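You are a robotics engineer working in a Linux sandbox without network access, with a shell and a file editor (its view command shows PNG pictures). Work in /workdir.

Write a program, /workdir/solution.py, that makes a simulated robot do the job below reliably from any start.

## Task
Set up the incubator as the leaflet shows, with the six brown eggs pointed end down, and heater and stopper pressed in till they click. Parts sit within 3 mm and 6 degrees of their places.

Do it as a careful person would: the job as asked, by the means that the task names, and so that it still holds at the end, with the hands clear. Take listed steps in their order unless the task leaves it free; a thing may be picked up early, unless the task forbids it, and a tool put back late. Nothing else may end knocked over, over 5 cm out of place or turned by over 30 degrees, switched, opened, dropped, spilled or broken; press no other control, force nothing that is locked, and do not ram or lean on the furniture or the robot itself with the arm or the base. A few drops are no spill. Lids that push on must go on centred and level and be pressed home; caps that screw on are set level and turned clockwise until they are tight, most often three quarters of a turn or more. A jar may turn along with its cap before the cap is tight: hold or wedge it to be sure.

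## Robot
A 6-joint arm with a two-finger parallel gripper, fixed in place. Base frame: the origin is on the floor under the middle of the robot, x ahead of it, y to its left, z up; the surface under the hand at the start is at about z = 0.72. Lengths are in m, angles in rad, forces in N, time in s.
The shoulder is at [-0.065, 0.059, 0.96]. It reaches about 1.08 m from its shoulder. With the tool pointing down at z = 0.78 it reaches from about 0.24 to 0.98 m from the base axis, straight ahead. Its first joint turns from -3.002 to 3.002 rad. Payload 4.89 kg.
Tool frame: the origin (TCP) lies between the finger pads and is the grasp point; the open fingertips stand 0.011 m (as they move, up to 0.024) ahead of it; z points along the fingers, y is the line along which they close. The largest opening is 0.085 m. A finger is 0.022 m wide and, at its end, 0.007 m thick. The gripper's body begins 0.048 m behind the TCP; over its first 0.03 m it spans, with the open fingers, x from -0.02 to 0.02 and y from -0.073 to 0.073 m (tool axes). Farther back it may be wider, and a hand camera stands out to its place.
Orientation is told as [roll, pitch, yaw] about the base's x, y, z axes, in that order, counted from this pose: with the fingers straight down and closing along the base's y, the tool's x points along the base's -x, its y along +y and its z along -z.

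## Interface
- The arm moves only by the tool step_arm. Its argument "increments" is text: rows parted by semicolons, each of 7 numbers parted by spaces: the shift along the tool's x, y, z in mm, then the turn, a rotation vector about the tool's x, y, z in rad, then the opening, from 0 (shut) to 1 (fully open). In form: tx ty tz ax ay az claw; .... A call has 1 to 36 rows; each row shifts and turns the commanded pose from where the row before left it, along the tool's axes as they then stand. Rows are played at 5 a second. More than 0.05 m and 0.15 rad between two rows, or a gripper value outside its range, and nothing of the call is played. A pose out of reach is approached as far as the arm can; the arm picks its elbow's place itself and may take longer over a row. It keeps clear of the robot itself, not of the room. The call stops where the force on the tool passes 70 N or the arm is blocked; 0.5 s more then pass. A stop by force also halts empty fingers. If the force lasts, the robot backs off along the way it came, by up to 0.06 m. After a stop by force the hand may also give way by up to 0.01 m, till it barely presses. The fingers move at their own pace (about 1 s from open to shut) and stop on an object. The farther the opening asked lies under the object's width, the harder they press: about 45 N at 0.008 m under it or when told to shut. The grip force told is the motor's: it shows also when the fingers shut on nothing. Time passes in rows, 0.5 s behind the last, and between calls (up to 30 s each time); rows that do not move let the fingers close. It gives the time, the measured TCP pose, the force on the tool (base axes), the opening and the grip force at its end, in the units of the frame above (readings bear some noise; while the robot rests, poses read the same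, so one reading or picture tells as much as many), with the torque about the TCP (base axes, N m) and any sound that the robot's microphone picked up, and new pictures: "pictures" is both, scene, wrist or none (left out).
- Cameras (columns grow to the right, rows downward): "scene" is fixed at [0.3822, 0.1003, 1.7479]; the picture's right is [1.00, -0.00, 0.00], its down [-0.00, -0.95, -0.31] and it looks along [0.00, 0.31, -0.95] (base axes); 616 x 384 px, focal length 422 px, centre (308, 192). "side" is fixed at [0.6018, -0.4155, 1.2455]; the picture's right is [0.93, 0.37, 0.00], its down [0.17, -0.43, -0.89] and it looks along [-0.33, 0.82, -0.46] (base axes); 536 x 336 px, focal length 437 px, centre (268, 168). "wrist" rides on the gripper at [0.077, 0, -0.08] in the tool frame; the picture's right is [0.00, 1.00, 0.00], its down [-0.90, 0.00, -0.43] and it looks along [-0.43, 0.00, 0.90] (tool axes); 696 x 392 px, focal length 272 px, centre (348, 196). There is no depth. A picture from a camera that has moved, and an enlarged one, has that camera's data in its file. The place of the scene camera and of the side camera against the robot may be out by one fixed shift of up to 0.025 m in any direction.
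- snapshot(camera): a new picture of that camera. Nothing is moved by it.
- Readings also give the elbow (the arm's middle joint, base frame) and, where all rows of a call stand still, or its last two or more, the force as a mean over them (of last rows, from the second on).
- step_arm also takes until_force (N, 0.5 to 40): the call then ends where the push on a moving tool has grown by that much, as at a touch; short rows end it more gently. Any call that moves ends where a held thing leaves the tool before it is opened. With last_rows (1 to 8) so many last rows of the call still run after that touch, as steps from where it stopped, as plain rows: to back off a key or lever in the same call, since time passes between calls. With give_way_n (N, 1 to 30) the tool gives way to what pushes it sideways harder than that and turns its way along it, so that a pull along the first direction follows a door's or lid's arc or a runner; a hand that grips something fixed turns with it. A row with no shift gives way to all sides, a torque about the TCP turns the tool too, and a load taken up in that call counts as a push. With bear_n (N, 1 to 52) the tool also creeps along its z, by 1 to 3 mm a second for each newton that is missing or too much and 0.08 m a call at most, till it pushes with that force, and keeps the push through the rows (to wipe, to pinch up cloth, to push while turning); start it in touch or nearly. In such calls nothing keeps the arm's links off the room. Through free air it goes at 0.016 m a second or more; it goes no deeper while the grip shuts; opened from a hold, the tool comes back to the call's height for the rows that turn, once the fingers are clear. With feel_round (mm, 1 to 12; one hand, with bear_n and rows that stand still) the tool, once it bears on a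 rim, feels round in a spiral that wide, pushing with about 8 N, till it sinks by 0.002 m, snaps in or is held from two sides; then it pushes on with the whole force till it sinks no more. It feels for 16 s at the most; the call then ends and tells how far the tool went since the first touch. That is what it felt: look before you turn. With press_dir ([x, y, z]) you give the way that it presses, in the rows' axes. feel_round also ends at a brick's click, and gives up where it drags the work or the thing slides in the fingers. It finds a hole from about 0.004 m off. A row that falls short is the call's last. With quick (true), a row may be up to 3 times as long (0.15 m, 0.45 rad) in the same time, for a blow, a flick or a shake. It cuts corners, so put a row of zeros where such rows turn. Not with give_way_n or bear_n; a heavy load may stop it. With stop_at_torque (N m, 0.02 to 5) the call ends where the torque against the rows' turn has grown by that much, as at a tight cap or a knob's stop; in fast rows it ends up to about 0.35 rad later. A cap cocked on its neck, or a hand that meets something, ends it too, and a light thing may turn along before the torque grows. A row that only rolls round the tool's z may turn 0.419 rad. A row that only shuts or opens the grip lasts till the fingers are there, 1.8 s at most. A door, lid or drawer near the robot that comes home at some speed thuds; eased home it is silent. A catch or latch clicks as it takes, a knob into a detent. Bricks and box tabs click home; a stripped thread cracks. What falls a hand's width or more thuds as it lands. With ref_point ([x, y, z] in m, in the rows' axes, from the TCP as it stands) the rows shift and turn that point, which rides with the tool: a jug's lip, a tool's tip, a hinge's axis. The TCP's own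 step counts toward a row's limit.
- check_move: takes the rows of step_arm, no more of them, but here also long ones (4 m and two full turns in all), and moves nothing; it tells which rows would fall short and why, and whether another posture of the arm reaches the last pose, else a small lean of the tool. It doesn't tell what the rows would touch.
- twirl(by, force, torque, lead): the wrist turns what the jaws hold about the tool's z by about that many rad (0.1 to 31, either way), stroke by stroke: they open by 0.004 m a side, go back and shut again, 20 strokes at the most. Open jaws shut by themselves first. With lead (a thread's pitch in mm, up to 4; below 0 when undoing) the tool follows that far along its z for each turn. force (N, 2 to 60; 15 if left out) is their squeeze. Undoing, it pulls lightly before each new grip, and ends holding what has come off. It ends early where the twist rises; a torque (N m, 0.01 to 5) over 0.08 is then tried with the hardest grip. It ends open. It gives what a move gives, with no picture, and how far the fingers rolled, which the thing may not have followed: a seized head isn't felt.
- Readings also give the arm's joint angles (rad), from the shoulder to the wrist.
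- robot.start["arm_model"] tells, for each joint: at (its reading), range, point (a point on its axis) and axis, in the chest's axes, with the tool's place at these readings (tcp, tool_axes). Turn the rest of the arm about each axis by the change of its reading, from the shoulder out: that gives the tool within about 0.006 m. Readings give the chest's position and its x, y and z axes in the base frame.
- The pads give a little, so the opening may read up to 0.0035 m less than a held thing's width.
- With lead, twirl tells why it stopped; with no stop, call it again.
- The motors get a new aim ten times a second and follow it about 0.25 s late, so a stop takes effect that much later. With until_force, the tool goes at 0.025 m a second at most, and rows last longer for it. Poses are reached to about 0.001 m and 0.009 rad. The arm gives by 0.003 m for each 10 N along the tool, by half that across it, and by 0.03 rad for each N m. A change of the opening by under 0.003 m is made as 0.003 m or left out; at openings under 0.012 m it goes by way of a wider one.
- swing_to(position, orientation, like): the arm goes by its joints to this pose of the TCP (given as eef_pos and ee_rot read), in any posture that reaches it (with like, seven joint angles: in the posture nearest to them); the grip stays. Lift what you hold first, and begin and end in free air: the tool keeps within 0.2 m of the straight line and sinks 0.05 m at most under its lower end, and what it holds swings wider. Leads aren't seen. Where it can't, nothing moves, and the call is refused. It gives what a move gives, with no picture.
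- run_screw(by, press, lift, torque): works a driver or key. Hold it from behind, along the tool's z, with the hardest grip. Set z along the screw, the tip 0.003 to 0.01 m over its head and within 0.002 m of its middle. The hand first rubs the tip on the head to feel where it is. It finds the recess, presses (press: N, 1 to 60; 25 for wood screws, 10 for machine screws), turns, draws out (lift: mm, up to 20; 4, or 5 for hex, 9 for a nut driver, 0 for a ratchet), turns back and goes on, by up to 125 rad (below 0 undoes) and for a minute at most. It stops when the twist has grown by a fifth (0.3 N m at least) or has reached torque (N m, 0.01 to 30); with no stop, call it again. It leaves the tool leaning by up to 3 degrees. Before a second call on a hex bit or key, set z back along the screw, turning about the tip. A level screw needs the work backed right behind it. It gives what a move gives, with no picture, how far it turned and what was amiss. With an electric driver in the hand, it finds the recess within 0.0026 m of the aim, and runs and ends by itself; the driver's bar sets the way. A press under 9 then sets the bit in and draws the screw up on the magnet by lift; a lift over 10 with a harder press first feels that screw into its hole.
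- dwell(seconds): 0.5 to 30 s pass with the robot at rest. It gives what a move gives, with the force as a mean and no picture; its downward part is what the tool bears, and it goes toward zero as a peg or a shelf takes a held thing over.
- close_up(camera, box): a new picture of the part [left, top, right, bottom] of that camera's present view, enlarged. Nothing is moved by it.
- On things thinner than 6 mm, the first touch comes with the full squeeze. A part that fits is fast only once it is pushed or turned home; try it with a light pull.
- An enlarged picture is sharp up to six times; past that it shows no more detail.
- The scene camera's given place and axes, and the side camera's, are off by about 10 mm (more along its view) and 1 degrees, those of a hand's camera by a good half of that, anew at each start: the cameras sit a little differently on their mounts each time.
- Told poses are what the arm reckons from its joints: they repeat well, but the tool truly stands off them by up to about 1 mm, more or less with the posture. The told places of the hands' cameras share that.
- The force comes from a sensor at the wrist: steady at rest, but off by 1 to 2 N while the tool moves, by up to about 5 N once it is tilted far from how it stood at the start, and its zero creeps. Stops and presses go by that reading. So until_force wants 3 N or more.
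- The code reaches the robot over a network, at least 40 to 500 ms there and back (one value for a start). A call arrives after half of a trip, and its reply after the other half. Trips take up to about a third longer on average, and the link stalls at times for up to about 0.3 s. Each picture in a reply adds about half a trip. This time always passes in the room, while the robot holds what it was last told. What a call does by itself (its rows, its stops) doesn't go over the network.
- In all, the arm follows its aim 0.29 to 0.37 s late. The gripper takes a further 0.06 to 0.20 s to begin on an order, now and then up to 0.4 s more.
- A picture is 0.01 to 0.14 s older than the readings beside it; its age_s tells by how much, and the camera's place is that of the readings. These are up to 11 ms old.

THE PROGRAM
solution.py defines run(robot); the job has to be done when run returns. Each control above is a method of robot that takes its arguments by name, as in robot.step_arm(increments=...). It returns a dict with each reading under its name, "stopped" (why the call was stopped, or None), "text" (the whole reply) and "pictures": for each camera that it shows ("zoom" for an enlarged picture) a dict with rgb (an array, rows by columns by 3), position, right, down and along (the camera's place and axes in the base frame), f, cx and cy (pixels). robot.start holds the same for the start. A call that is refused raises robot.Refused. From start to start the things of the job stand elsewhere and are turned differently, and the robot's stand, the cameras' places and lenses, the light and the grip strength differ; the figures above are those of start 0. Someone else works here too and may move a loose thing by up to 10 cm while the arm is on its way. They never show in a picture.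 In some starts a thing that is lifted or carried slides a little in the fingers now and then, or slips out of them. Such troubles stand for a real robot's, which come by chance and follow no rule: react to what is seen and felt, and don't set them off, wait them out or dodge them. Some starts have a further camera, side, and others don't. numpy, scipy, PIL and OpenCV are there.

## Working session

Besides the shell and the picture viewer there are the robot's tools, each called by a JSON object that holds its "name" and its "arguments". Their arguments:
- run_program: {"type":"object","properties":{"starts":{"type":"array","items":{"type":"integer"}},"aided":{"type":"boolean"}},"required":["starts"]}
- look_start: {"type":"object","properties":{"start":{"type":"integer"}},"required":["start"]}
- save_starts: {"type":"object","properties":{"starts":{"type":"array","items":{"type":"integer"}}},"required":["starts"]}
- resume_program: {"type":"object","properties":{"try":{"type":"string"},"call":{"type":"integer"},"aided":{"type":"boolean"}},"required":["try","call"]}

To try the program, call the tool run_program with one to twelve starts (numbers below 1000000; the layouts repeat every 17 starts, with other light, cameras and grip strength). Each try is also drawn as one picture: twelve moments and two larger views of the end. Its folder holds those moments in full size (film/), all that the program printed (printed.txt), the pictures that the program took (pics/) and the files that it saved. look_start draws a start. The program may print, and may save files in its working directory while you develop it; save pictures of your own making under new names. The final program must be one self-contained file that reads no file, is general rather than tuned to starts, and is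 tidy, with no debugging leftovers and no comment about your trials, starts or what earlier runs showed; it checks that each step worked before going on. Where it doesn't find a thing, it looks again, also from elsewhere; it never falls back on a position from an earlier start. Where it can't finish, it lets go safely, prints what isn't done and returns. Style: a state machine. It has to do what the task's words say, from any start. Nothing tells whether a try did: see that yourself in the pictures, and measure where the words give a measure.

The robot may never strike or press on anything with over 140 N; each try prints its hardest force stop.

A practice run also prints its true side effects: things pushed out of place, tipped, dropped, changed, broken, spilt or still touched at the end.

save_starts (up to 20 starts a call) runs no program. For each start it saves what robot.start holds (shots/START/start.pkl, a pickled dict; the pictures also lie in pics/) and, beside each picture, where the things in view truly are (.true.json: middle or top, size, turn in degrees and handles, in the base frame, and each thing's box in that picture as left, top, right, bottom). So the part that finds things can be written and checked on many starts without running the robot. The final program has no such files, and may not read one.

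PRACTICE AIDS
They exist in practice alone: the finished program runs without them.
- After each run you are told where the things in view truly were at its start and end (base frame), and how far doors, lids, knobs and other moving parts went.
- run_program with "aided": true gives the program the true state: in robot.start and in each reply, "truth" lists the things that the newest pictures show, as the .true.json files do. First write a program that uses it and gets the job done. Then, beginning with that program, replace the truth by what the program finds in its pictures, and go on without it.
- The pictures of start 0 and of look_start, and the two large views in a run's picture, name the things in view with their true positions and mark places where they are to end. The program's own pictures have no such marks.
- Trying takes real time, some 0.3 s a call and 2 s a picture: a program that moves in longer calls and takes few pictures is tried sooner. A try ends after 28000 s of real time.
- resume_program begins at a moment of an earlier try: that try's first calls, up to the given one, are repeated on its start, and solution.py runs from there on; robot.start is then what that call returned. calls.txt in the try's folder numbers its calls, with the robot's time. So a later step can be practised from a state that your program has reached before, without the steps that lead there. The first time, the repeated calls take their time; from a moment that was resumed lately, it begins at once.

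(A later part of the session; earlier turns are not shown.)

```bash
cd /workdir && cat src/2_parts.py src/3_hand.py
```

```text
# --------------------------------------------------------------------------- the parts

LIGHTER, DARKER, ANY = 1.0, -1.0, 0.0     # how the inside of an edge differs from its outside
BLUER, YELLOWER = np.array([-1.0, 0.0, 1.0]), np.array([1.0, 0.6, -1.6])


@dataclass(frozen=True)
class Grip:
    """The fingers close across a part's z axis at this height, their tips reaching depth beyond it."""
    width: float
    height: float
    depth: float
    squeeze: float = 8.0        # how far under the width they are told to go
    sides: tuple = ()           # headings of the tool round the axis; none given means any
    leans: tuple = (0,)

    def tool(self, side, lean):
        """The tool's pose in the part's frame; a lean above 0 brings the camera toward the part's foot."""
        return (shift(z=self.height) @ turn(z=side) @ turn(y=-lean) @ DOWN
                @ shift(z=self.depth - tip_length(self.width)))


@dataclass(eq=False)
class Part:
    """The shape and look of a kind of thing, in its own frame."""
    name: str
    solid: Solid
    colour: str
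    bulges: list                # (points of a convex piece, sense): its silhouette is an edge
    creases: list = ()          # (curve, sense): edges that show from above
    count: int = 1
    period: float = 0.0         # the turn about z that leaves it alike; 0 for a round part
    rests: tuple = (np.eye(4),)  # how it may stand or lie on the table
    grips: tuple = ()
    hides_itself: bool = True
    tips: bool = False          # it may be found leaning
    level: float = 0.0          # the height at which its colour shows best, if not its middle
    border: float = 30.0        # how much of its footprint, from the outline in, tells it apart

    def edges(self, eye):
        curves = [(contour(points, eye), sense) for points, sense in self.bulges]
        return curves + [(curve, sense) for curve, sense in self.creases if eye[2] > curve[0, 2] + 10]


@dataclass(eq=False)
class Thing:
    """A part as it was last seen, and whether it has been put into its seat."""
    part: Part
    at: np.ndarray
    seated: bool = False

    @property
    def middle(self):
        return apply(self.at, self.part.solid.middle)

    @property
    def body(self):
        return self.part.solid, self.at


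def contour(points, eye, count=64):
    """Evenly spread points on the silhouette of a convex point set, counter-clockwise as seen."""
    local = (points - eye) @ swing(UP, unit(eye - points.mean(0)))[:3, :3]
    flat = (1000 * local[:, :2] / -local[:, 2:]).astype(np.float32)
    order = cv2.convexHull(flat, returnPoints=False).ravel()
    order = np.r_[order, order[0]]
    run = np.r_[0, np.cumsum(norm(np.diff(flat[order], axis=0), axis=1))]
    spots = (np.arange(count) + 0.5) / count * run[-1]
    return np.stack([np.interp(spots, run, points[order, k]) for k in range(3)], 1)


def lathe(*profile):
    return np.vstack([circle(radius, z, count=48) for radius, z in profile])


def rim(outer, inner, z, centre=(0, 0), count=24):
    """The two edges of a ring's bright top."""
    return [(circle(outer, z, centre, count), LIGHTER), (circle(inner, z, centre, count), DARKER)]


def sides(corners, sense, count=6):
    return [(line, sense) for line in polygon(corners, count)]


POT_SEATS = [(-48.0, 0.0), (48.0, 0.0)]
FILLER_NECK = (30.0, -122.0)
CUPS = [(60 * cos(angle), 60 * sin(angle)) for angle in range(0, 360, 60)]
STAND_RINGS = [(x, y) for x in (-66, 0, 66) for y in (-33, 33)]
SHAFT_POST, SPARE_POST = (85.0, 28.0), (11.2, 10.6)
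ANY_LEAN = tuple(range(-70, 71, 10))
FLAT = turn(y=90)

BASE = Part(
    "base", colour="yellow", period=360,
    solid=Solid([ring(100, 0, 12), ring(100, 0, 37, 86), ring(100, 0, 46, 96), ring(13, 0, 36, 6.5),
                 ring(11.1, 30, 48, 8.1, FILLER_NECK)],
                [block((-55, 55), (-140, -100), (0, 39))]),
    bulges=[],
    creases=[*rim(100, 95.9, 46, count=72), (circle(85.7, 37, count=72), DARKER), (circle(13, 36.2, count=24), ANY),
             *sides(hexagon(12.5, 36.2), DARKER, 3), *rim(11.1, 8.1, 48, FILLER_NECK),
             *[edge for seat in POT_SEATS for edge in sides(rectangle(20.55, 31.55, 18.3, seat), LIGHTER)],
             *[edge for seat in POT_SEATS for edge in sides(rectangle(18, 29, 18.3, seat), DARKER)]])

POT = Part(
    "water pot", colour="blue", count=2, period=180, tips=True,
    solid=Solid(blocks=[block((-17, 17), (-28, 28), (0, 21))]),
    bulges=[(np.vstack([circle(3, z, corner[:2], 16) for corner in rectangle(14, 25, 0) for z in (0.5, 20.6)]), BLUER)],
    creases=sides(rectangle(15.4, 26.3, 21), DARKER),
    grips=(Grip(56, 15, 6.5, 3, (0, 180)), Grip(34, 15, 6.5, 3, (90, 270))))

SHAFT = Part(
    "drive shaft", colour="black", period=60,
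    solid=Solid([ring(6, 0, 70)]),
    bulges=[(np.vstack([hexagon(9.1, 0), hexagon(12, 1.5), hexagon(12, 68.5), hexagon(9.1, 70)]), DARKER)],
    creases=sides(hexagon(9.1, 70), LIGHTER, 4),
    rests=(shift(z=6),), level=56,
    grips=(Grip(12, 54, 16, 8, tuple(range(30, 360, 60))),))

CARRIER = Part(
    "egg carrier", colour="white", period=60,
    solid=Solid([ring(83, 0, 4), ring(15, 0, 40, 6.5), *[ring(21.6, 0, 20, 18.5, cup) for cup in CUPS]]),
    bulges=[],
    creases=[(circle(83, 4, count=60), LIGHTER), (circle(15, 40, count=24), LIGHTER),
             *sides(hexagon(12.5, 40), DARKER, 3), *[edge for cup in CUPS for edge in rim(21.6, 18.5, 20, cup)]],
    level=8, grips=(Grip(30, 27, 13),))

EGG = Part(
    "egg", colour="brown", count=6, tips=True,
    solid=Solid([ring(0, 22, 34, rounding=20.8)]), hides_itself=False,
    bulges=[(lathe(*[(20.8 * sin(t) * (1 - 0.1 * cos(t)), max(0, min(54.8, 27.4 - 27.9 * cos(t))))
                     for t in range(5, 180, 5)]), ANY)],
    rests=(np.eye(4), pose((0, 0, 16)) @ turn(y=81)),
    grips=(Grip(41.4, 30.4, 12, 2.5, leans=ANY_LEAN), Grip(41.4, 30.4, 6, 2.5, leans=ANY_LEAN)))

DOME = Part(
    "dome", colour="grey",
    solid=Solid([ring(93, 0, 63), ring(78, 0, 70), ring(55, 0, 77), ring(36, 0, 83), ring(26.2, 0, 100)]),
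    hides_itself=False, bulges=[],
    creases=[(circle(93, 62.2, count=72), ANY), (circle(26.2, 100, count=40), ANY), (circle(21.5, 100, count=40), ANY)],
    grips=(Grip(52.4, 93.5, 6.5),))

HEATER = Part(
    "heater", colour="yellow", tips=True,
    solid=Solid([ring(28, 10, 32), ring(21, 0, 10)]),
    bulges=[(lathe((28, 10), (28, 32)), ANY)],
    creases=[(circle(28, 32, count=48), LIGHTER), (circle(5, 32, count=16), DARKER)],
    grips=(Grip(56, 22, 10),))

THERMOMETER = Part(
    "thermometer", colour="white", tips=True,
    solid=Solid([ring(17, 60, 72), ring(3, 0, 60)]),
    bulges=[(lathe((17, 60), (17, 72)), ANY), (lathe((1, 0), (3, 4), (3, 60)), ANY)],
    rests=(pose((0, 0, 17)) @ FLAT,),
    grips=(Grip(34, 66, 8, leans=ANY_LEAN),))

STOPPER = Part(
    "stopper", colour="blue", tips=True,
    solid=Solid([ring(11, 8, 21), ring(8, 0, 8)]),
    bulges=[(lathe((11, 8), (11, 20), (10, 21)), BLUER)],
    creases=[(circle(10, 21, count=24), ANY)],
    rests=(np.eye(4), pose((0, 0, 5.5)) @ turn(y=60)),
    grips=(Grip(22, 15.5, 6, leans=ANY_LEAN),))

BOARD = Part(
    "parts board", colour="pale", period=180, level=6, border=10,
    solid=Solid([ring(15, 0, 30, 7.5, SHAFT_POST), ring(13, 0, 45.5, 3.6, SPARE_POST)],
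                [block((-110, 110), (-55, 55), (0, 6))]),
    bulges=[],
    creases=[*sides(rectangle(110, 55, 6), LIGHTER, 16), (circle(15, 30, SHAFT_POST, 20), ANY),
             *rim(13, 3.6, 45.5, SPARE_POST, 16)])

STAND = Part(
    "egg stand", colour="pale", period=180, level=8, border=6,
    solid=Solid([ring(24, 0, 24, 18.5, centre) for centre in STAND_RINGS], [block((-95, 95), (-62.5, 62.5), (0, 8))]),
    bulges=[],
    creases=[*sides(rectangle(95, 62.5, 8), LIGHTER, 12),
             *[edge for centre in STAND_RINGS for edge in rim(24, 18.5, 24, centre, 20)]])

HOOP = Part("iron hoop", colour="grey", solid=Solid([ring(76.5, 0, 20, 60)]), level=20, border=15,
            bulges=[], creases=[(circle(76.5, 20), ANY), (circle(60, 20), ANY)])

LEAFLET = Part("leaflet", colour="grey", period=360, solid=Solid(blocks=[block((-210, 210), (0, 5), (0, 325))]),
               rests=(turn(x=-33),), level=2, bulges=[], creases=[(segment((-210, 0, 1), (210, 0, 1), 40, 0.02), ANY)])


@dataclass(frozen=True, eq=False)
class Step:
    """A step of the leaflet: a part goes into seats of its host, entering them by depth."""
    part: Part
    host: Part
    seats: list
    depth: float
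    short: float = 0.0          # how far above its seat it may be let go
    clicks: bool = False


STEPS = (Step(POT, BASE, [shift(*seat, 12) for seat in POT_SEATS], depth=6.5, short=2),
         Step(SHAFT, BASE, [shift(z=12)], depth=24),
         Step(CARRIER, BASE, [shift(z=36)], depth=46),
         Step(EGG, CARRIER, [shift(*cup, 4) for cup in CUPS], depth=16, short=4),
         Step(DOME, BASE, [shift(z=37)], depth=9),
         Step(HEATER, DOME, [shift(z=90)], depth=10, clicks=True),
         Step(THERMOMETER, HEATER, [shift(z=-28)], depth=60, short=14),
         Step(STOPPER, BASE, [shift(*FILLER_NECK, 40)], depth=8, short=3, clicks=True))


# ------------------------------------------------------------------------ arm and hand

DOWN = turn(y=180)          # the tool's axes with the fingers straight down, at zero yaw
FULL_OPENING = 85.0
PAD_HALF_WIDTH = 11.0
FINGER_LINK = 57.15


def tip_length(opening):
    """How far the fingertips stand ahead of the TCP; the fingers move on an arc."""
    return FINGER_LINK * np.sqrt(1 - (opening / 2 / FINGER_LINK - sin(5.5)) ** 2) - 32.6


def finger_blocks(opening):
    half, tip = opening / 2, tip_length(opening)
    elbow = 63 + 0.13 * opening
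    slabs = [(11, half, half + 7, tip - 7, tip), (11, half, half + 13.5, tip - 39, tip - 7),
             (14, half, half + 22, tip - 45, tip - 39), (15, half, half + 32, tip - 55, tip - 45),
             (18, half, (half + 32 + elbow) / 2 + 3, tip - 72, tip - 55), (18, 0, elbow, -100, tip - 72)]
    return [block((-x, x), (side * near, side * far), (back, front))
            for x, near, far, back, front in slabs for side in (-1, 1)]


@lru_cache(maxsize=None)
def gripper(opening):
    """The hand as the camera on it sees it, for an opening in whole mm."""
    return Solid(blocks=finger_blocks(opening) + [block((-20, 20), (-35, 35), (-100, -48))])


@lru_cache(maxsize=None)
def gripper_skin(opening):
    """Points on the fingers, the body and the camera, in the tool's frame."""
    points = [circle(42, z, count=16) for z in range(-240, -80, 20)]
    camera = block((45, 100), (-25, 25), (-115, -72))
    for x, y, z, a, b, c in [*gripper(opening).blocks, camera]:
        pitch = 5.6 if z > -20 else 13
        axes = [np.linspace(-half, half, int(np.ceil(2 * half / pitch)) + 1) for half in (a, b, c)]
        grid = np.stack(np.meshgrid(*axes), -1).reshape(-1, 3)
        points.append(grid[(np.abs(grid) > np.array([a, b, c]) - 1e-6).sum(1) >= (1 if z > -20 else 2)] + (x, y, z))
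    return np.vstack(points)


class Arm:
    """Closed-form postures of the arm, from the model that the robot tells."""

    def __init__(self, start):
        model = start["arm_model"]
        points = 1000 * (np.array(model["point"]) + start["chest position"])
        tcp = 1000 * (np.array(model["tcp"]) + start["chest position"])
        left, roll = unit(np.array(model["axis"][1])), unit(np.array(model["axis"][6]))
        wrist = points[6] + roll * np.dot(points[5] - points[6], roll)

        def in_plane(vector):
            return norm(vector - left * np.dot(vector, left))

        self.shoulder = points[0]
        self.stretch = in_plane(points[3] - points[1]) + in_plane(points[4] - points[3])
        self.wrist_link = in_plane(wrist - points[4])
        self.wrist_offset = np.dot(wrist - points[4], left)
        self.side = np.dot(wrist - self.shoulder, left)
        self.tool_length = norm(tcp - wrist)

    def heading(self, point):
        """The first joint's angle that brings the wrist to this point."""
        ray = (point - self.shoulder)[:2]
        return bearing(ray) - np.degrees(np.arcsin(min(1.0, self.side / norm(ray))))

    def posture(self, tool):
        """The wrist's joints, and the strain of the posture: 0 is easy, over 1 not to be had."""
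        wrist = place(tool) - self.tool_length * tool[:3, 2]
        heading = self.heading(wrist)
        left = np.array([-sin(heading), cos(heading), 0])
        link = unit(np.cross(tool[:3, 2], left))
        joint = wrist - self.wrist_link * link
        span = norm(joint - self.side * left - self.shoulder)
        roll = np.degrees(np.arctan2(np.dot(link, tool[:3, 1]), -np.dot(link, tool[:3, 0])))
        strain = max(0.0, (span - self.stretch + 40) / 37, (260 - span) / 70, (abs(roll) - 110) / 45,
                     (abs(angle_between(tool[:3, 2], left) - 90) - 45) / 25)
        return np.array([wrist, joint, joint - self.wrist_offset * left]), strain

    def lean_and_twist(self, tool):
        """The tool's lean from upright and its yaw, counted so that the last joint stays in range."""
        lean = swing(-UP, tool[:3, 2])
        heading = self.heading(place(tool))
        return turn_vector(lean), heading + wrap(bearing((inv(lean) @ tool @ DOWN)[:3, 0]) - heading)

    def line(self, start, end, step, angle=7.5):
        """Poses along the straight way from start (left out) to end."""
        (lean_0, twist_0), (lean_1, twist_1) = self.lean_and_twist(start), self.lean_and_twist(end)
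        turning = np.hypot(norm(lean_1 - lean_0), twist_1 - twist_0) + 0.3 * norm(lean_1 - lean_0)
        count = int(max(1, np.ceil(norm(place(end) - place(start)) / step), np.ceil(turning / angle)))
        return [pose(place(start) + share * (place(end) - place(start)))
                @ turn(*(lean_0 + share * (lean_1 - lean_0))) @ turn(z=twist_0 + share * (twist_1 - twist_0)) @ DOWN
                for share in np.arange(1, count + 1) / count]


class Motion(Enum):
    ARRIVED = auto()
    TOUCHED = auto()
    SHORT = auto()
    LOST = auto()


class Hand:
    """Moves the tool to absolute poses and keeps its latest readings."""

    def __init__(self, robot):
        self.robot = robot
        self.arm = Arm(robot.start)
        self.clicks = 0
        self._read(robot.start)
        self.aim = self.pose.copy()
        self.asked = min(FULL_OPENING, self.opening)

    def _read(self, reply):
        rotation = Rotation.from_euler("xyz", reply["ee_rot"]).as_matrix()
        self.pose = pose(1000 * np.array(reply["eef_pos"]), rotation) @ DOWN
        self.opening = 1000 * reply["gripper_width"]
        self.squeeze = reply["finger_force"]
        self.force = np.array(reply["force"])
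        self.clicks += "click" in reply["text"]

    def _rows(self, poses):
        rows = []
        for before, after in zip([self.aim, *poses], poses):
            step = inv(before) @ after
            numbers = [*place(step), *np.radians(turn_vector(step)), self.asked / FULL_OPENING]
            rows.append(" ".join(f"{number:.5f}" for number in numbers))
        return "; ".join(rows)

    def follow(self, poses, **options):
        """Play one row for each pose."""
        for first in range(0, len(poses), 36):
            batch = poses[first:first + 36]
            reply = self.robot.step_arm(increments=self._rows(batch), **options)
            self._read(reply)
            if reply["stopped"] or "out of reach" in reply["text"] or "bear_n" in options:
                self.aim = self.pose.copy()
                why = reply["stopped"] or ""
                if "force" in why or "blocked" in why:
                    return Motion.TOUCHED
                if why:
                    return Motion.LOST
                return Motion.ARRIVED if "bear_n" in options else Motion.SHORT
            self.aim = batch[-1].copy()
            if norm(self.force) < 6:
                self._trim_aim()
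        return Motion.ARRIVED

    def _trim_aim(self):
        """Keep the reckoned aim within the motors' resolution of the measured pose."""
        offset = np.clip(place(self.aim) - place(self.pose), -0.7, 0.7)
        angles = np.clip(turn_vector(self.aim @ inv(self.pose)), -0.33, 0.33)
        self.aim = pose(place(self.pose) + offset, (turn(*angles) @ self.pose)[:3, :3])

    def path(self, stops, step, angle=7.5):
        return [p for start, end in zip([self.aim, *stops], stops) for p in self.arm.line(start, end, step, angle)]

    def move(self, *stops, step=45.0, **options):
        return self.follow(self.path(stops, step), **options)

    def can_reach(self, *stops):
        poses = self.path(stops, 150, 30)[:36]
        try:
            return "every row is in reach" in self.robot.check_move(increments=self._rows(poses))["text"]
        except self.robot.Refused:
            return False

    def centre(self, goal, point=(0, 0, 0), tolerance=0.6):
        """Go to a nearby pose and take out what is left of the error at a point that rides with the tool."""
        motion = self.move(goal, step=10)
        for _ in range(2):
            error = apply(goal, point) - apply(self.pose, point)
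            if motion is not Motion.ARRIVED or norm(error[:2]) < tolerance:
                break
            motion = self.follow([pose(0.8 * error) @ self.aim])
        return motion

    def grip(self, opening):
        self.asked = float(np.clip(opening, 0, FULL_OPENING))
        return self.follow([self.aim] * 3)
```

```bash
cd /workdir && cat src/4_vision.py src/5_search.py
```

```text
# ---------------------------------------------------------------------------- pictures

class View:
    """One picture.  Its camera stands at frame @ mount; hand lists the bodies that ride with it."""

    def __init__(self, picture, frame, mount=np.eye(4), hand=()):
        self.rgb = np.asarray(picture["rgb"], np.float32)
        self.smooth = cv2.GaussianBlur(self.rgb, (0, 0), 0.9)
        self.size = np.array(self.rgb.shape[1::-1])
        self.focal = picture["f"]
        self.centre = np.array([picture["cx"], picture["cy"]]) - 0.5
        self.frame, self.camera, self.hand = frame, frame @ mount, hand

    @property
    def eye(self):
        return place(self.camera)

    def project(self, points):
        local = (points - self.eye) @ self.camera[:3, :3]
        return self.centre + self.focal * local[..., :2] / np.maximum(local[..., 2:], 1.0)

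    def scale(self, point):
        """Pixels for each mm at this point."""
        return self.focal / max(1.0, np.dot(point - self.eye, self.camera[:3, 2]))

    def shows(self, pixels, margin=2):
        return ((pixels > margin) & (pixels < self.size - 1 - margin)).all(-1)

    def sample(self, image, pixels):
        pixels = pixels.astype(np.float32)
        return cv2.remap(image, pixels[..., 0], pixels[..., 1], cv2.INTER_LINEAR, borderMode=cv2.BORDER_REPLICATE)


def told_frame(picture):
    axes = np.array([picture["right"], picture["down"], picture["along"]]).T
    return pose(1000 * np.array(picture["position"]), Rotation.from_matrix(axes).as_matrix())


class Eye:
    """The camera on the hand.  Its mount is counted from the TCP, along the camera's told axes."""

    def __init__(self, robot, hand):
        self.robot, self.hand = robot, hand
        self.lens = robot.start["pictures"]["wrist"]
        told = told_frame(self.lens)
        self.axes = pose(rotation=(inv(hand.pose) @ told)[:3, :3])
        self.mount = pose((place(told) - place(hand.pose)) @ told[:3, :3])

    @property
    def on_tool(self):
        return self.axes @ self.mount

    def view(self, picture):
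        frame = pose(place(self.hand.pose), told_frame(picture)[:3, :3])
        return View(picture, frame, self.mount, [(gripper(round(self.hand.opening)), self.hand.pose)])

    def snapshot(self):
        return self.view(self.robot.snapshot(camera="wrist")["pictures"]["wrist"])

    def close_up(self, points):
        """An enlarged picture that just holds these points."""
        size = np.array(np.shape(self.lens["rgb"])[1::-1])
        local = apply(inv(self.hand.pose @ self.on_tool), points)
        pixels = np.clip(size / 2 + self.lens["f"] * local[:, :2] / np.maximum(local[:, 2:], 1.0), 0, size)
        half = size / 2 * np.clip((np.ptp(pixels, axis=0) / size).max(), 1 / 6, 0.99)
        middle = np.clip((pixels.min(0) + pixels.max(0)) / 2, half, size - half)
        box = [int(value) for value in (*(middle - half), *(middle + half))]
        return self.view(self.robot.close_up(camera="wrist", box=box)["pictures"]["zoom"])

    def looking_at(self, point, distance, heading, slant=0.0, lean=0.0):
        """The tool's pose, leaning forward by lean, from which the camera sees a point slant from the vertical."""
        rotation = turn(z=heading) @ turn(y=-lean) @ DOWN
        ray = np.array([sin(slant) * cos(heading), sin(slant) * sin(heading), -cos(slant)])
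        return pose(point - distance * ray - apply(rotation, place(self.on_tool))) @ rotation


# ------------------------------------------------------------------------ edge fitting

def in_sight(points, eye, own, others):
    """Which points the eye sees past their own body and other bodies, each a (solid, pose) pair."""
    rays = unit(eye - points)
    clear = np.ones(len(points), bool)
    for (solid, at), margin in [(body, -0.4) for body in own] + [(body, 1.0) for body in others]:
        start, way = apply(inv(at), points), rays @ at[:3, :3]
        along = np.maximum(((solid.middle - start) * way).sum(1), 0)
        near = np.flatnonzero(clear & (norm(start + along[:, None] * way - solid.middle, axis=1) < solid.radius + 2))
        run = np.maximum(along[near] - solid.radius - 2, 1.5)
        for _ in range(24):
            if not len(near):
                break
            distance = solid.distance(start[near] + run[:, None] * way[near])
            clear[near[distance < margin]] = False
            run = run + np.maximum(distance, 1.5)
            alive = (distance >= margin) & (run < along[near] + solid.radius)
            near, run = near[alive], run[alive]
    return clear


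class Trace:
    """A part's visible edge points in one view, and the edges of the picture that go with them."""

    def __init__(self, part, at, view, others):
        self.view = view
        curves = part.edges(apply(inv(at), view.eye))
        points = np.vstack([curve for curve, _ in curves])
        tangents = np.vstack([np.gradient(curve, axis=0) for curve, _ in curves])
        senses = np.vstack([np.broadcast_to(sense, curve.shape) for curve, sense in curves])
        world = apply(at, points)
        keep = view.shows(view.project(world))
        own = [(part.solid, at)] if part.hides_itself else []
        keep[keep] = in_sight(world[keep], view.eye, own, [*others, *view.hand])
        self.share_seen = keep.mean()
        self.points, self.tangents, self.senses = points[keep], tangents[keep], senses[keep]
        self.scale = view.scale(apply(at, part.solid.middle))

    def strengths(self, at, span):
        """The strength of fitting edges along each point's normal, up to span pixels either way."""
        self.pixels = self.view.project(apply(at, self.points))
        along = unit(self.view.project(apply(at, self.points + 0.01 * self.tangents)) - self.pixels)
        self.normals = np.c_[along[:, 1], -along[:, 0]]
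        offsets = np.arange(-span - 8, span + 9)
        across = self.pixels[:, None] + offsets[:, None] * self.normals[:, None]
        sideways = along[:, None] * np.clip(0.5 * self.scale, 0.8, 3)
        colours = sum(self.view.sample(self.view.smooth, across + side * sideways) for side in (-1, 0, 1)) / 3
        slope = colours[:, 2:] - colours[:, :-2]
        change, shading = slope[:, 6:-6], (slope[:, :-12] + slope[:, 12:]) / 2
        strength = np.minimum(norm(change, axis=2), 1.5 * norm(change - shading, axis=2)) / (colours[:, 7:-7].mean(2) + 40)
        return np.where((change * self.senses[:, None]).sum(2) < 0, 0, strength), offsets[7:-7]

    def slide(self, at, reach):
        """The shift in pixels, of up to reach mm, that lays the whole outline best on edges."""
        span = int(np.ceil(reach * self.scale))
        strength, offsets = self.strengths(at, int(1.42 * span) + 1)
        strength = cv2.blur(np.sqrt(np.clip(strength - 0.02, 0, 0.2)).astype(np.float32), (3, 1))
        steps = np.linspace(-span, span, min(2 * span + 1, 41))
        shifts = np.stack(np.meshgrid(steps, steps), -1).reshape(-1, 2)
        columns = np.rint(self.normals @ shifts.T - offsets[0]).astype(int)
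        score = np.take_along_axis(strength, columns, 1).mean(0)
        return shifts[np.argmax(score * (1 - 0.1 * (shifts ** 2).sum(1) / span ** 2))]

    def match(self, at, reach, slide=np.zeros(2)):
        """Pair each point with the most likely edge within reach mm."""
        spread = max(1.5, reach * self.scale)
        strength, offsets = self.strengths(at, int(np.ceil(spread + norm(slide))))
        before, middle, after = strength[:, :-2], strength[:, 1:-1], strength[:, 2:]
        miss = (offsets[1:-1] - (self.normals @ slide)[:, None]) / spread
        peaks = (middle >= after) & (middle > before) & (middle > 0.03) & (np.abs(miss) <= 1.3)
        score = peaks * np.sqrt(middle) * np.exp(-miss ** 2)
        rows, best = np.arange(len(score)), score.argmax(1)
        a, b, c = before[rows, best], middle[rows, best], after[rows, best]
        offset = offsets[1:-1][best] + np.clip(0.5 * (a - c) / np.minimum(a - 2 * b + c, -1e-9), -0.5, 0.5)
        self.targets = self.pixels + offset[:, None] * self.normals
        self.weights = peaks[rows, best] * np.minimum(1, b / 0.1)

    def misses(self, world):
        """How far the points lie off their edges, in mm, and the gradient of that."""
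        view, axes = self.view, self.view.camera[:3, :3]
        local = (world - view.eye) @ axes
        miss = ((view.project(world) - self.targets) * self.normals).sum(1)
        slope = np.c_[self.normals, -(self.normals * local[:, :2]).sum(1) / local[:, 2]] * view.focal / local[:, 2:]
        return miss / self.scale, slope @ axes.T / self.scale


@dataclass
class Fit:
    """A measured pose, the share of the part's visible edges that bear it out, and the share that was visible."""
    at: np.ndarray
    support: float = 0.0
    seen: float = 0.0
    mount: np.ndarray = None


def fit_edges(part, guess, views, leeway, reach=4.0, others=(), mount=None):
    """Refine a part's pose on the edges in some views.

    leeway says how far the guess may be out: (across, in height, in tilt, in yaw).  With
    mount, the mount of the hand's camera is refined along with it.  Each view is also let
    shift a little, as the arm stands slightly off its told poses.
    """
    across, height, lean, twist = leeway
    spreads = np.r_[across, across, height, np.radians([lean, lean, twist]), [0.25] * 3 * len(views)]
    if mount is not None:
        spreads = np.r_[spreads, [10.0] * 3, np.radians([2.0] * 3)]
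        for view in views:
            view.camera = view.frame @ mount
    state, at = np.zeros(len(spreads)), guess
    pivot = apply(guess, part.solid.middle)
    for stage, window in enumerate((max(1.0, 0.35 * reach), max(1.0, 0.2 * reach), 0.8, 0.5, 0.4)):
        drifts = state[6:6 + 3 * len(views)].reshape(-1, 3)
        if stage in (0, 1, 3):
            traces = [Trace(part, at, view, others) for view in views]
        live = [(k, trace) for k, trace in enumerate(traces) if len(trace.points) >= 8]
        if not live:
            return Fit(guess, mount=mount)
        for k, trace in live:
            drifted = pose(drifts[k]) @ at
            trace.match(drifted, window, trace.slide(drifted, reach) if stage == 0 else np.zeros(2))
        for softness in ((8, 3, 1, 0.5) if stage == 0 else (0.6, 0.3, 0.3)):
            normal, gradient = np.diag(spreads ** -2.0), state / spreads ** 2
            for k, trace in live:
                world = apply(at, trace.points)
                miss, slope = trace.misses(world + state[6 + 3 * k:9 + 3 * k])
                rows = np.zeros((len(world), len(state)))
                rows[:, :3] = rows[:, 6 + 3 * k:9 + 3 * k] = slope
                rows[:, 3:6] = np.cross(world - pivot - state[:3], slope)
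                if mount is not None:
                    axes = trace.view.camera[:3, :3]
                    rows[:, -6:] = -np.c_[slope @ axes, np.cross(world - trace.view.eye, slope) @ axes]
                soft = max(softness * window, 0.5 / trace.scale)
                weight = trace.weights / (1 + (miss / soft) ** 2) / (0.2 ** 2 + trace.scale ** -2 / 2)
                normal += rows.T @ (rows * weight[:, None])
                gradient += rows.T @ (miss * weight)
            state = state - np.linalg.solve(normal, gradient)
            at = pose(pivot + state[:3]) @ turn(*np.degrees(state[3:6])) @ pose(-pivot) @ guess
            if mount is not None:
                refined = mount @ pose(state[-6:-3]) @ turn(*np.degrees(state[-3:]))
                for view in views:
                    view.camera = view.frame @ refined
    hits = []
    for k, trace in live:
        miss, _ = trace.misses(apply(at, trace.points) + state[6 + 3 * k:9 + 3 * k])
        hits.append((trace.weights > 0) & (np.abs(miss) < max(0.35, 0.8 / trace.scale)))
    return Fit(at, np.concatenate(hits).mean(), np.mean([trace.share_seen for trace in traces]),
               None if mount is None else refined)


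# -------------------------------------------------------------- finding parts by colour

def ramp(value, zero, one):
    return np.clip((value - zero) / (one - zero), 0, 1)


def shades(view):
    """Redness, blueness and brightness of each pixel, on a log scale."""
    red, green, blue = np.moveaxis(np.log(view.smooth + 4), 2, 0)
    return np.dstack([red - green, blue - green, green])


def tint(view, colour, wood):
    """How much each pixel is of a colour, from 0 to 1, judged against the bench's wood."""
    red, blue, light = np.moveaxis(shades(view) - np.float32(wood), 2, 0)
    yellow = ramp(-blue - 1.5 * red, 0.14, 0.24)
    bluish = ramp(blue - red, 0.7, 0.95)
    grey = ramp(blue - red, 0.1, 0.28) * (1 - bluish)
    wooden = np.float32(np.hypot(red, blue / 1.5) < 0.09)
    if colour == "pale":
        usual = cv2.GaussianBlur(light * wooden, (0, 0), 25) / (cv2.GaussianBlur(wooden, (0, 0), 25) + 1e-6)
        return NEUTRAL + wooden * np.clip(2.5 * (light - usual), -0.6, 0.6)
    return {"wood": wooden, "yellow": yellow, "blue": bluish, "grey": grey,
            "brown": ramp(red, 0.06, 0.11) * ramp(-blue, 0.05, 0.11) * ramp(red, 0.38, 0.3) * (1 - yellow),
            "white": grey * ramp(light, -0.55, -0.25),
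            "black": ramp(light, -0.45, -0.75) * (1 - bluish) * (1 - yellow)}[colour]


def silhouette(size, outlines):
    """The union of the convex hulls of some sets of pixels."""
    mask = np.zeros(size[::-1], np.uint8)
    for pixels in outlines:
        cv2.fillConvexPoly(mask, cv2.convexHull(np.rint(8 * np.clip(pixels, -3000, 3000)).astype(np.int32)), 1, shift=3)
    return mask


def grown(mask, pixels):
    size = 2 * int(round(pixels)) + 1
    return cv2.dilate(mask, cv2.getStructuringElement(cv2.MORPH_ELLIPSE, (size, size)))


def cover(view, bodies):
    """Which pixels of a view these bodies take up."""
    hulls = [apply(at, hull) for solid, at in bodies for hull in solid.hulls]
    ahead = [hull[(hull - view.eye) @ view.camera[:3, 2] > 5] for hull in hulls]
    return silhouette(view.size, [view.project(hull) for hull in ahead if len(hull)])


NEUTRAL = 0.25
FAINTEST_MATCH = 0.2


class Chart:
    """Views laid onto level planes over a patch of the bench, to find parts by their footprints."""
    PITCH = 1.5

    def __init__(self, views, frame, xs, ys, wood):
        self.views, self.frame, self.wood = views, frame, wood
        self.grid = np.stack(np.meshgrid(np.arange(*xs, self.PITCH), np.arange(*ys, self.PITCH), [0]), -1)[:, :, 0]
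        self.free = [1 - grown(cover(view, view.hand), 4) for view in views]
        self.tints = {}

    def claim(self, thing, margin=2.5):
        """Leave out of further searches what this thing covers."""
        for view, free in zip(self.views, self.free):
            free &= 1 - grown(cover(view, [thing.body]), margin * min(4, view.scale(thing.middle)))

    def layer(self, colour, level):
        if colour not in self.tints:
            self.tints[colour] = [tint(view, colour, self.wood) for view in self.views]
        points = apply(self.frame @ shift(z=level), self.grid)
        total, weights = 1e-3 * NEUTRAL, 1e-3
        for view, free, image in zip(self.views, self.free, self.tints[colour]):
            pixels = view.project(points)
            weight = view.shows(pixels) * view.sample(free, pixels) * unit(view.eye - points)[..., 2] ** 12
            total, weights = total + weight * view.sample(image, pixels), weights + weight
        return np.float32(total / weights)

    def stencil(self, part, rest):
        """Weights that add up a footprint's inner border and take off its surroundings."""
        hulls = [apply(rest, hull)[:, :2] / self.PITCH for hull in part.solid.hulls]
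        border = np.clip(part.solid.radius / 5, 5, 14) / self.PITCH
        half = int(np.abs(np.vstack(hulls)).max() + border + 2)
        mask = silhouette((2 * half + 1,) * 2, [hull + half for hull in hulls])
        inside, around = mask & grown(1 - mask, part.border / self.PITCH), grown(mask, border) - mask
        return np.float32(inside / inside.sum() - around / around.sum())

    def scores(self, part, rest):
        """For each cell, how well the resting part fits there, and its pose about that cell."""
        middle = apply(rest, part.solid.middle)
        layer = self.layer(part.colour, part.level or middle[2]) - NEUTRAL
        span = (-30, 30) if part is LEAFLET else (0, 360 if tilt(rest) > 20 else 180 if part.period == 180 else 1)
        headings = np.arange(*span, np.clip(350 / part.solid.radius, 3, 15))
        poses = np.array([turn(z=heading) @ shift(-middle[0], -middle[1]) @ rest for heading in headings])
        best, which = np.full(layer.shape, -1, np.float32), np.zeros(layer.shape, int)
        for index, at in enumerate(poses):
            score = cv2.filter2D(layer, -1, self.stencil(part, at), borderType=cv2.BORDER_CONSTANT)
            which[score > best] = index
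            best = np.maximum(best, score)
        return best, lambda cell: self.frame @ pose(self.grid[cell]) @ poses[which[cell]]

    def candidates(self, part, allowed=True):
        """Likely spots, the best first: a score, and a guess for each way that the part may rest."""
        maps = [self.scores(part, rest) for rest in part.rests]
        top = np.max([scores for scores, _ in maps], axis=0) * allowed
        while top.max() > FAINTEST_MATCH:
            distance = norm(self.grid - self.grid.reshape(-1, 3)[top.argmax()], axis=2)
            cells = [np.unravel_index((scores - (distance > 6)).argmax(), top.shape) for scores, _ in maps]
            yield top.max(), [guess(cell) for cell, (_, guess) in zip(cells, maps)]
            top[distance < part.solid.radius] = 0
```

```bash
cd /workdir && cat src/6_bench.py src/7_planner.py
```

```text
# ----------------------------------------------------------------- what stands where

TABLE_HEIGHT = 720.0
USUAL_WOOD = (0.16, -0.39, 5.0)
WORK_AREA = ((-560, 430), (-300, 290))      # round the incubator base, in its own axes
SEARCH_ORDER = (LEAFLET, CARRIER, DOME, HOOP, HEATER, POT, STOPPER, EGG, THERMOMETER, BOARD, STAND, SHAFT)
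FAIR_SUPPORT = 0.42
OPEN_TURNS = {BASE: range(0, 360, 6), CARRIER: range(0, 60, 10), SHAFT: (0, 20, 40), BOARD: (0, 180)}


def best_fit(part, guesses, views, leeway, reach, others=(), turns=None):
    """The best of the fits from some guesses and from the turns that a footprint leaves open."""
    turns = turns or OPEN_TURNS.get(part, (0,))
    fit = max((fit_edges(part, guess @ turn(z=angle), views, leeway, reach, others)
               for guess in guesses for angle in turns), key=lambda fit: fit.support)
    again = fit_edges(part, fit.at, views, leeway, reach / 2, others)
    return max(fit, again, key=lambda fit: fit.support)


class Bench:
    """The table and the things on it."""

    def __init__(self, base):
        self.base = Thing(BASE, base, seated=True)
        self.things = [self.base]
        self.frame = pose(place(base)) @ turn(z=yaw(base))
        self.wood = USUAL_WOOD
        self.outline = None

    def of_kind(self, part, seated):
        return [thing for thing in self.things if thing.part is part and thing.seated == seated]

    def bodies(self, *but):
        return [thing.body for thing in self.things if thing not in but]

    def gaps(self, points, *but):
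        """How far the points stay from the table and from each thing near them."""
        gaps = [points[:, 2].min() - self.frame[2, 3]]
        for solid, at in self.bodies(*but):
            local = (points - place(at)) @ at[:3, :3]
            near = local[((local - solid.middle) ** 2).sum(1) < (solid.radius + 40) ** 2]
            if len(near):
                gaps.append(solid.distance(near).min())
        return np.array(gaps)

    def inset(self, point):
        """How far a point lies inside the table's edge."""
        return cv2.pointPolygonTest(self.outline, tuple(map(float, apply(inv(self.frame), point)[:2])), True)

    def move_base(self, at):
        change = at @ inv(self.base.at)
        for thing in self.things:
            if thing.seated:
                thing.at = change @ thing.at

    def learn_table(self, views):
        """Take the wood's colour and the table's outline from views all over it."""
        chart = Chart(views, self.frame, *WORK_AREA, self.wood)
        points = apply(self.frame, chart.grid[::4, ::4].reshape(-1, 3))
        seen = np.vstack([view.sample(shades(view), view.project(points)[None])[0][view.shows(view.project(points))]
                          for view in views])
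        for tolerance in (0.2, 0.08):
            self.wood = np.median(seen[norm((seen - self.wood)[:, :2], axis=1) < tolerance], axis=0)
        wooden = Chart(views, self.frame, *WORK_AREA, self.wood).layer("wood", 0) > 0.6
        _, labels, stats, _ = cv2.connectedComponentsWithStats(
            cv2.morphologyEx(np.uint8(wooden), cv2.MORPH_OPEN, np.ones((3, 3), np.uint8)))
        top = labels == 1 + stats[1:, cv2.CC_STAT_AREA].argmax()
        self.outline = cv2.convexHull(np.float32(chart.grid[top][:, :2]))

    def take_stock(self, views, held=None):
        """Find afresh all that is neither seated nor held."""
        self.things = [thing for thing in self.things if thing.seated or thing is held]
        chart = Chart(views, self.frame, *WORK_AREA, self.wood)
        corners = (self.outline[:, 0] - chart.grid[0, 0, :2]) / Chart.PITCH
        on_table = grown(silhouette(chart.grid.shape[1::-1], [corners]), 25 / Chart.PITCH)
        for thing in self.things:
            if thing is not held:
                chart.claim(thing)
        for part in SEARCH_ORDER:
            wanted = part.count - sum(thing.part is part for thing in self.things)
            for thing in self._search(chart, part, wanted, on_table, held):
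                self.things.append(thing)
                if part.colour != "pale":
                    chart.claim(thing)

    def _search(self, chart, part, wanted, allowed, held):
        finds = []
        leeway = (10, 4, 4, 10) if part.tips else (10, 0.5, 0.1, 10)
        for score, guesses in islice(chart.candidates(part, allowed), wanted + 3 if wanted else 0):
            fit = best_fit(part, guesses, chart.views, leeway, 8, self.bodies(held))
            if fit.support > FAIR_SUPPORT or score > 0.6:
                finds.append((score + fit.support, Thing(part, fit.at if fit.support > FAIR_SUPPORT else guesses[0])))
        things = []
        for _, thing in sorted(finds, key=lambda find: -find[0]):
            if all(norm(thing.middle - other.middle) > 0.9 * part.solid.radius for other in things):
                things.append(thing)
        return things[:wanted]

    def shows_stranger(self, view, point):
        """Whether something that is not accounted for stands near this point."""
        chart = Chart([view], self.frame @ pose(apply(inv(self.frame), point) * (1, 1, 0)), (-75, 75), (-75, 75), self.wood)
        for thing in self.things:
            if thing.part.colour != "pale":
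                chart.claim(thing, margin=6)
        strange = np.max([chart.layer(colour, 15) for colour in ("yellow", "blue", "brown", "white")], axis=0) > 0.7
        strange = cv2.morphologyEx(np.uint8(strange), cv2.MORPH_OPEN, np.ones((7, 7), np.uint8))
        return sum(self.inset(spot) > 10 for spot in apply(chart.frame, chart.grid[strange > 0])) > 60

    def measure(self, thing, views):
        """Fit a loose thing to some views of it."""
        part = thing.part
        leeway = (5, 3, 4, 5) if part.tips else (5, 0.5, 0.2, 5)
        return best_fit(part, [thing.at], views, leeway, 6, self.bodies(thing), turns=(0,))


# ---------------------------------------------------------------------------- planning

STAND_OFF = 45.0            # from where the fingers go in to a part, and how far they draw back
HOVER = 7.0                 # how far above its entry a part is lined up with its seat
STEEPEST_TOOL = 62.0
LEAST_GAP = 0.7
TRAVEL_GAP = 24.0


@dataclass(frozen=True, eq=False)
class Hold:
    """A grip on a part, with the tool's pose in the part's frame and the opening before and after."""
    grip: Grip
    side: float
    lean: float
    opening: int

    @property
    def tool(self):
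        return self.grip.tool(self.side, self.lean)


def backed(tool, distance=STAND_OFF):
    return tool @ shift(z=-distance)


def raised(at, height):
    return shift(z=height) @ at


class Planner:
    """Chooses holds, turns in the seat and routes that the arm can take and that keep clear of things."""
    BALL = unit(np.array(list(product((-1, 0, 1), repeat=3)), float)) * 62

    def __init__(self, arm, bench):
        self.arm, self.bench = arm, bench

    def hand_points(self, tool, opening):
        joints, _ = self.arm.posture(tool)
        return np.vstack([apply(tool, gripper_skin(round(opening))), (joints[:, None] + self.BALL).reshape(-1, 3)])

    def effort(self, tool, *nearby):
        """What it costs the arm to take this pose; it has to reach the nearby ones as well."""
        lean, twist = self.arm.lean_and_twist(tool)
        strain = max(self.arm.posture(each)[1] for each in (tool, *nearby))
        if strain > 1 or norm(lean) > STEEPEST_TOOL:
            return np.inf
        return (norm(lean) / 25) ** 2 + 8 * strain ** 2 + ((twist - self.arm.heading(place(tool))) / 90) ** 2

    def crowding(self, tools, opening, *but):
        """What it costs to have the hand near things at these poses."""
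        gaps = self.bench.gaps(np.vstack([self.hand_points(tool, opening) for tool in tools]), *but)
        return np.inf if gaps.min() < LEAST_GAP else (np.maximum(12 / (gaps + 1) - 0.9, 0) ** 2).sum()

    def holds(self, thing):
        """All holds on a thing that the arm can take, each with its effort."""
        up = thing.at[2, :3]
        level_side = bearing(up) if tilt(thing.at) > 3 else 0.0
        for rank, grip in enumerate(thing.part.grips):
            for side, lean in product(grip.sides or level_side + np.arange(0, 360, 15), grip.leans):
                tool = thing.at @ grip.tool(side, lean)
                if abs(tool[2, 1]) < sin(20) and tool[2, 2] < -cos(STEEPEST_TOOL):
                    effort = self.effort(tool, backed(tool), raised(tool, 60)) + 0.7 * rank + (lean < -15) * 3
                    for margin, cost in ((7, 0), (4, 1.5)):
                        yield effort + cost, Hold(grip, side, lean, round(grip.width + 2 * margin))

    def best_hold(self, thing, step, seats, barred):
        """The best hold to take a thing in, such that it can also be set into one of the seats."""
        best, lowest, placings = None, np.inf, {}
        for effort, hold in sorted(self.holds(thing), key=lambda option: option[0]):
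            if effort >= lowest:
                break
            tool = thing.at @ hold.tool
            if any(alike(tool, other) for other in barred):
                continue
            kind = hold.grip, hold.lean
            if kind not in placings:
                placings[kind] = self.best_seat(thing, inv(hold.tool), hold.grip, step, seats, barred)[0]
            cost = effort + placings[kind]
            if cost < lowest:
                cost += self.crowding([tool, backed(tool, 15), backed(tool, 30)], hold.opening, thing)
            if cost < lowest and thing.part.solid.distance(apply(hold.tool, gripper_skin(hold.opening))).min() > 1:
                best, lowest = hold, cost
        return best

    def best_seat(self, thing, held, grip, step, seats, barred):
        """The cost and the pose of the best seat for a thing that lies so in the tool's frame."""
        options = []
        for seat, twist in product(seats, range(0, 360, int(thing.part.period) or 15)):
            goal = seat @ turn(z=twist)
            tool = goal @ inv(held)
            if not any(alike(tool, other) for other in barred):
                options.append((self.effort(tool, backed(tool), raised(tool, step.depth + 40)), goal))
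        best, lowest = None, np.inf
        for effort, goal in sorted(options, key=lambda option: option[0]):
            if effort >= lowest:
                break
            tool = raised(goal @ inv(held), step.short)
            cost = effort + self.crowding([tool, backed(tool, 20), raised(tool, 20)], grip.width + 8, thing)
            if cost < lowest:
                best, lowest = goal, cost
        return lowest, best

    def lowest_release(self, thing, goal, held, opening):
        """How far above its seat a thing has to stay for the hand to keep clear."""
        for height in np.arange(0, 30, 0.5):
            tool = raised(goal @ inv(held), height)
            if self.bench.gaps(self.hand_points(tool, opening), thing).min() > LEAST_GAP:
                return height
        return np.inf

    def gap(self, tool, opening, thing=None, held=None):
        points = self.hand_points(tool, opening)
        if thing is not None:
            points = np.vstack([points, apply(tool @ held, thing.part.solid.corners)])
        return self.bench.gaps(points, thing).min()

    def within_reach(self, tool, opening):
        """The nearest pose that is easy for the arm and well clear of things."""
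        for _ in range(40):
            outward = unit((place(tool) - self.arm.shoulder) * (1, 1, 0))
            if self.arm.posture(tool)[1] > 0.8:
                tool = pose(outward * (-10 if norm(place(tool)[:2]) > 600 else 10)) @ tool
            elif self.gap(tool, opening) < TRAVEL_GAP:
                tool = raised(tool, 10)
            else:
                break
        return tool

    def route(self, start, goal, opening, thing=None, held=None):
        """Stops on the lowest way from start to goal that passes over all things."""
        def rise(tool):
            return next((height for height in range(0, 300, 10)
                         if self.gap(raised(tool, height), opening, thing, held) > TRAVEL_GAP), 0)

        lift, drop = rise(start), rise(goal)
        for level in range(int(min(start[2, 3] + lift, goal[2, 3] + drop)), int(TABLE_HEIGHT) + 400, 15):
            first, last = raised(start, max(lift, level - start[2, 3])), raised(goal, max(drop, level - goal[2, 3]))
            if all(self.gap(tool, opening, thing, held) >= TRAVEL_GAP for tool in self.arm.line(first, last, 30, 20)):
                break
        return [first, last, goal]


def alike(one, other):
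    return norm(place(one) - place(other)) < 8 and norm(turn_vector(inv(one) @ other)) < 20
```

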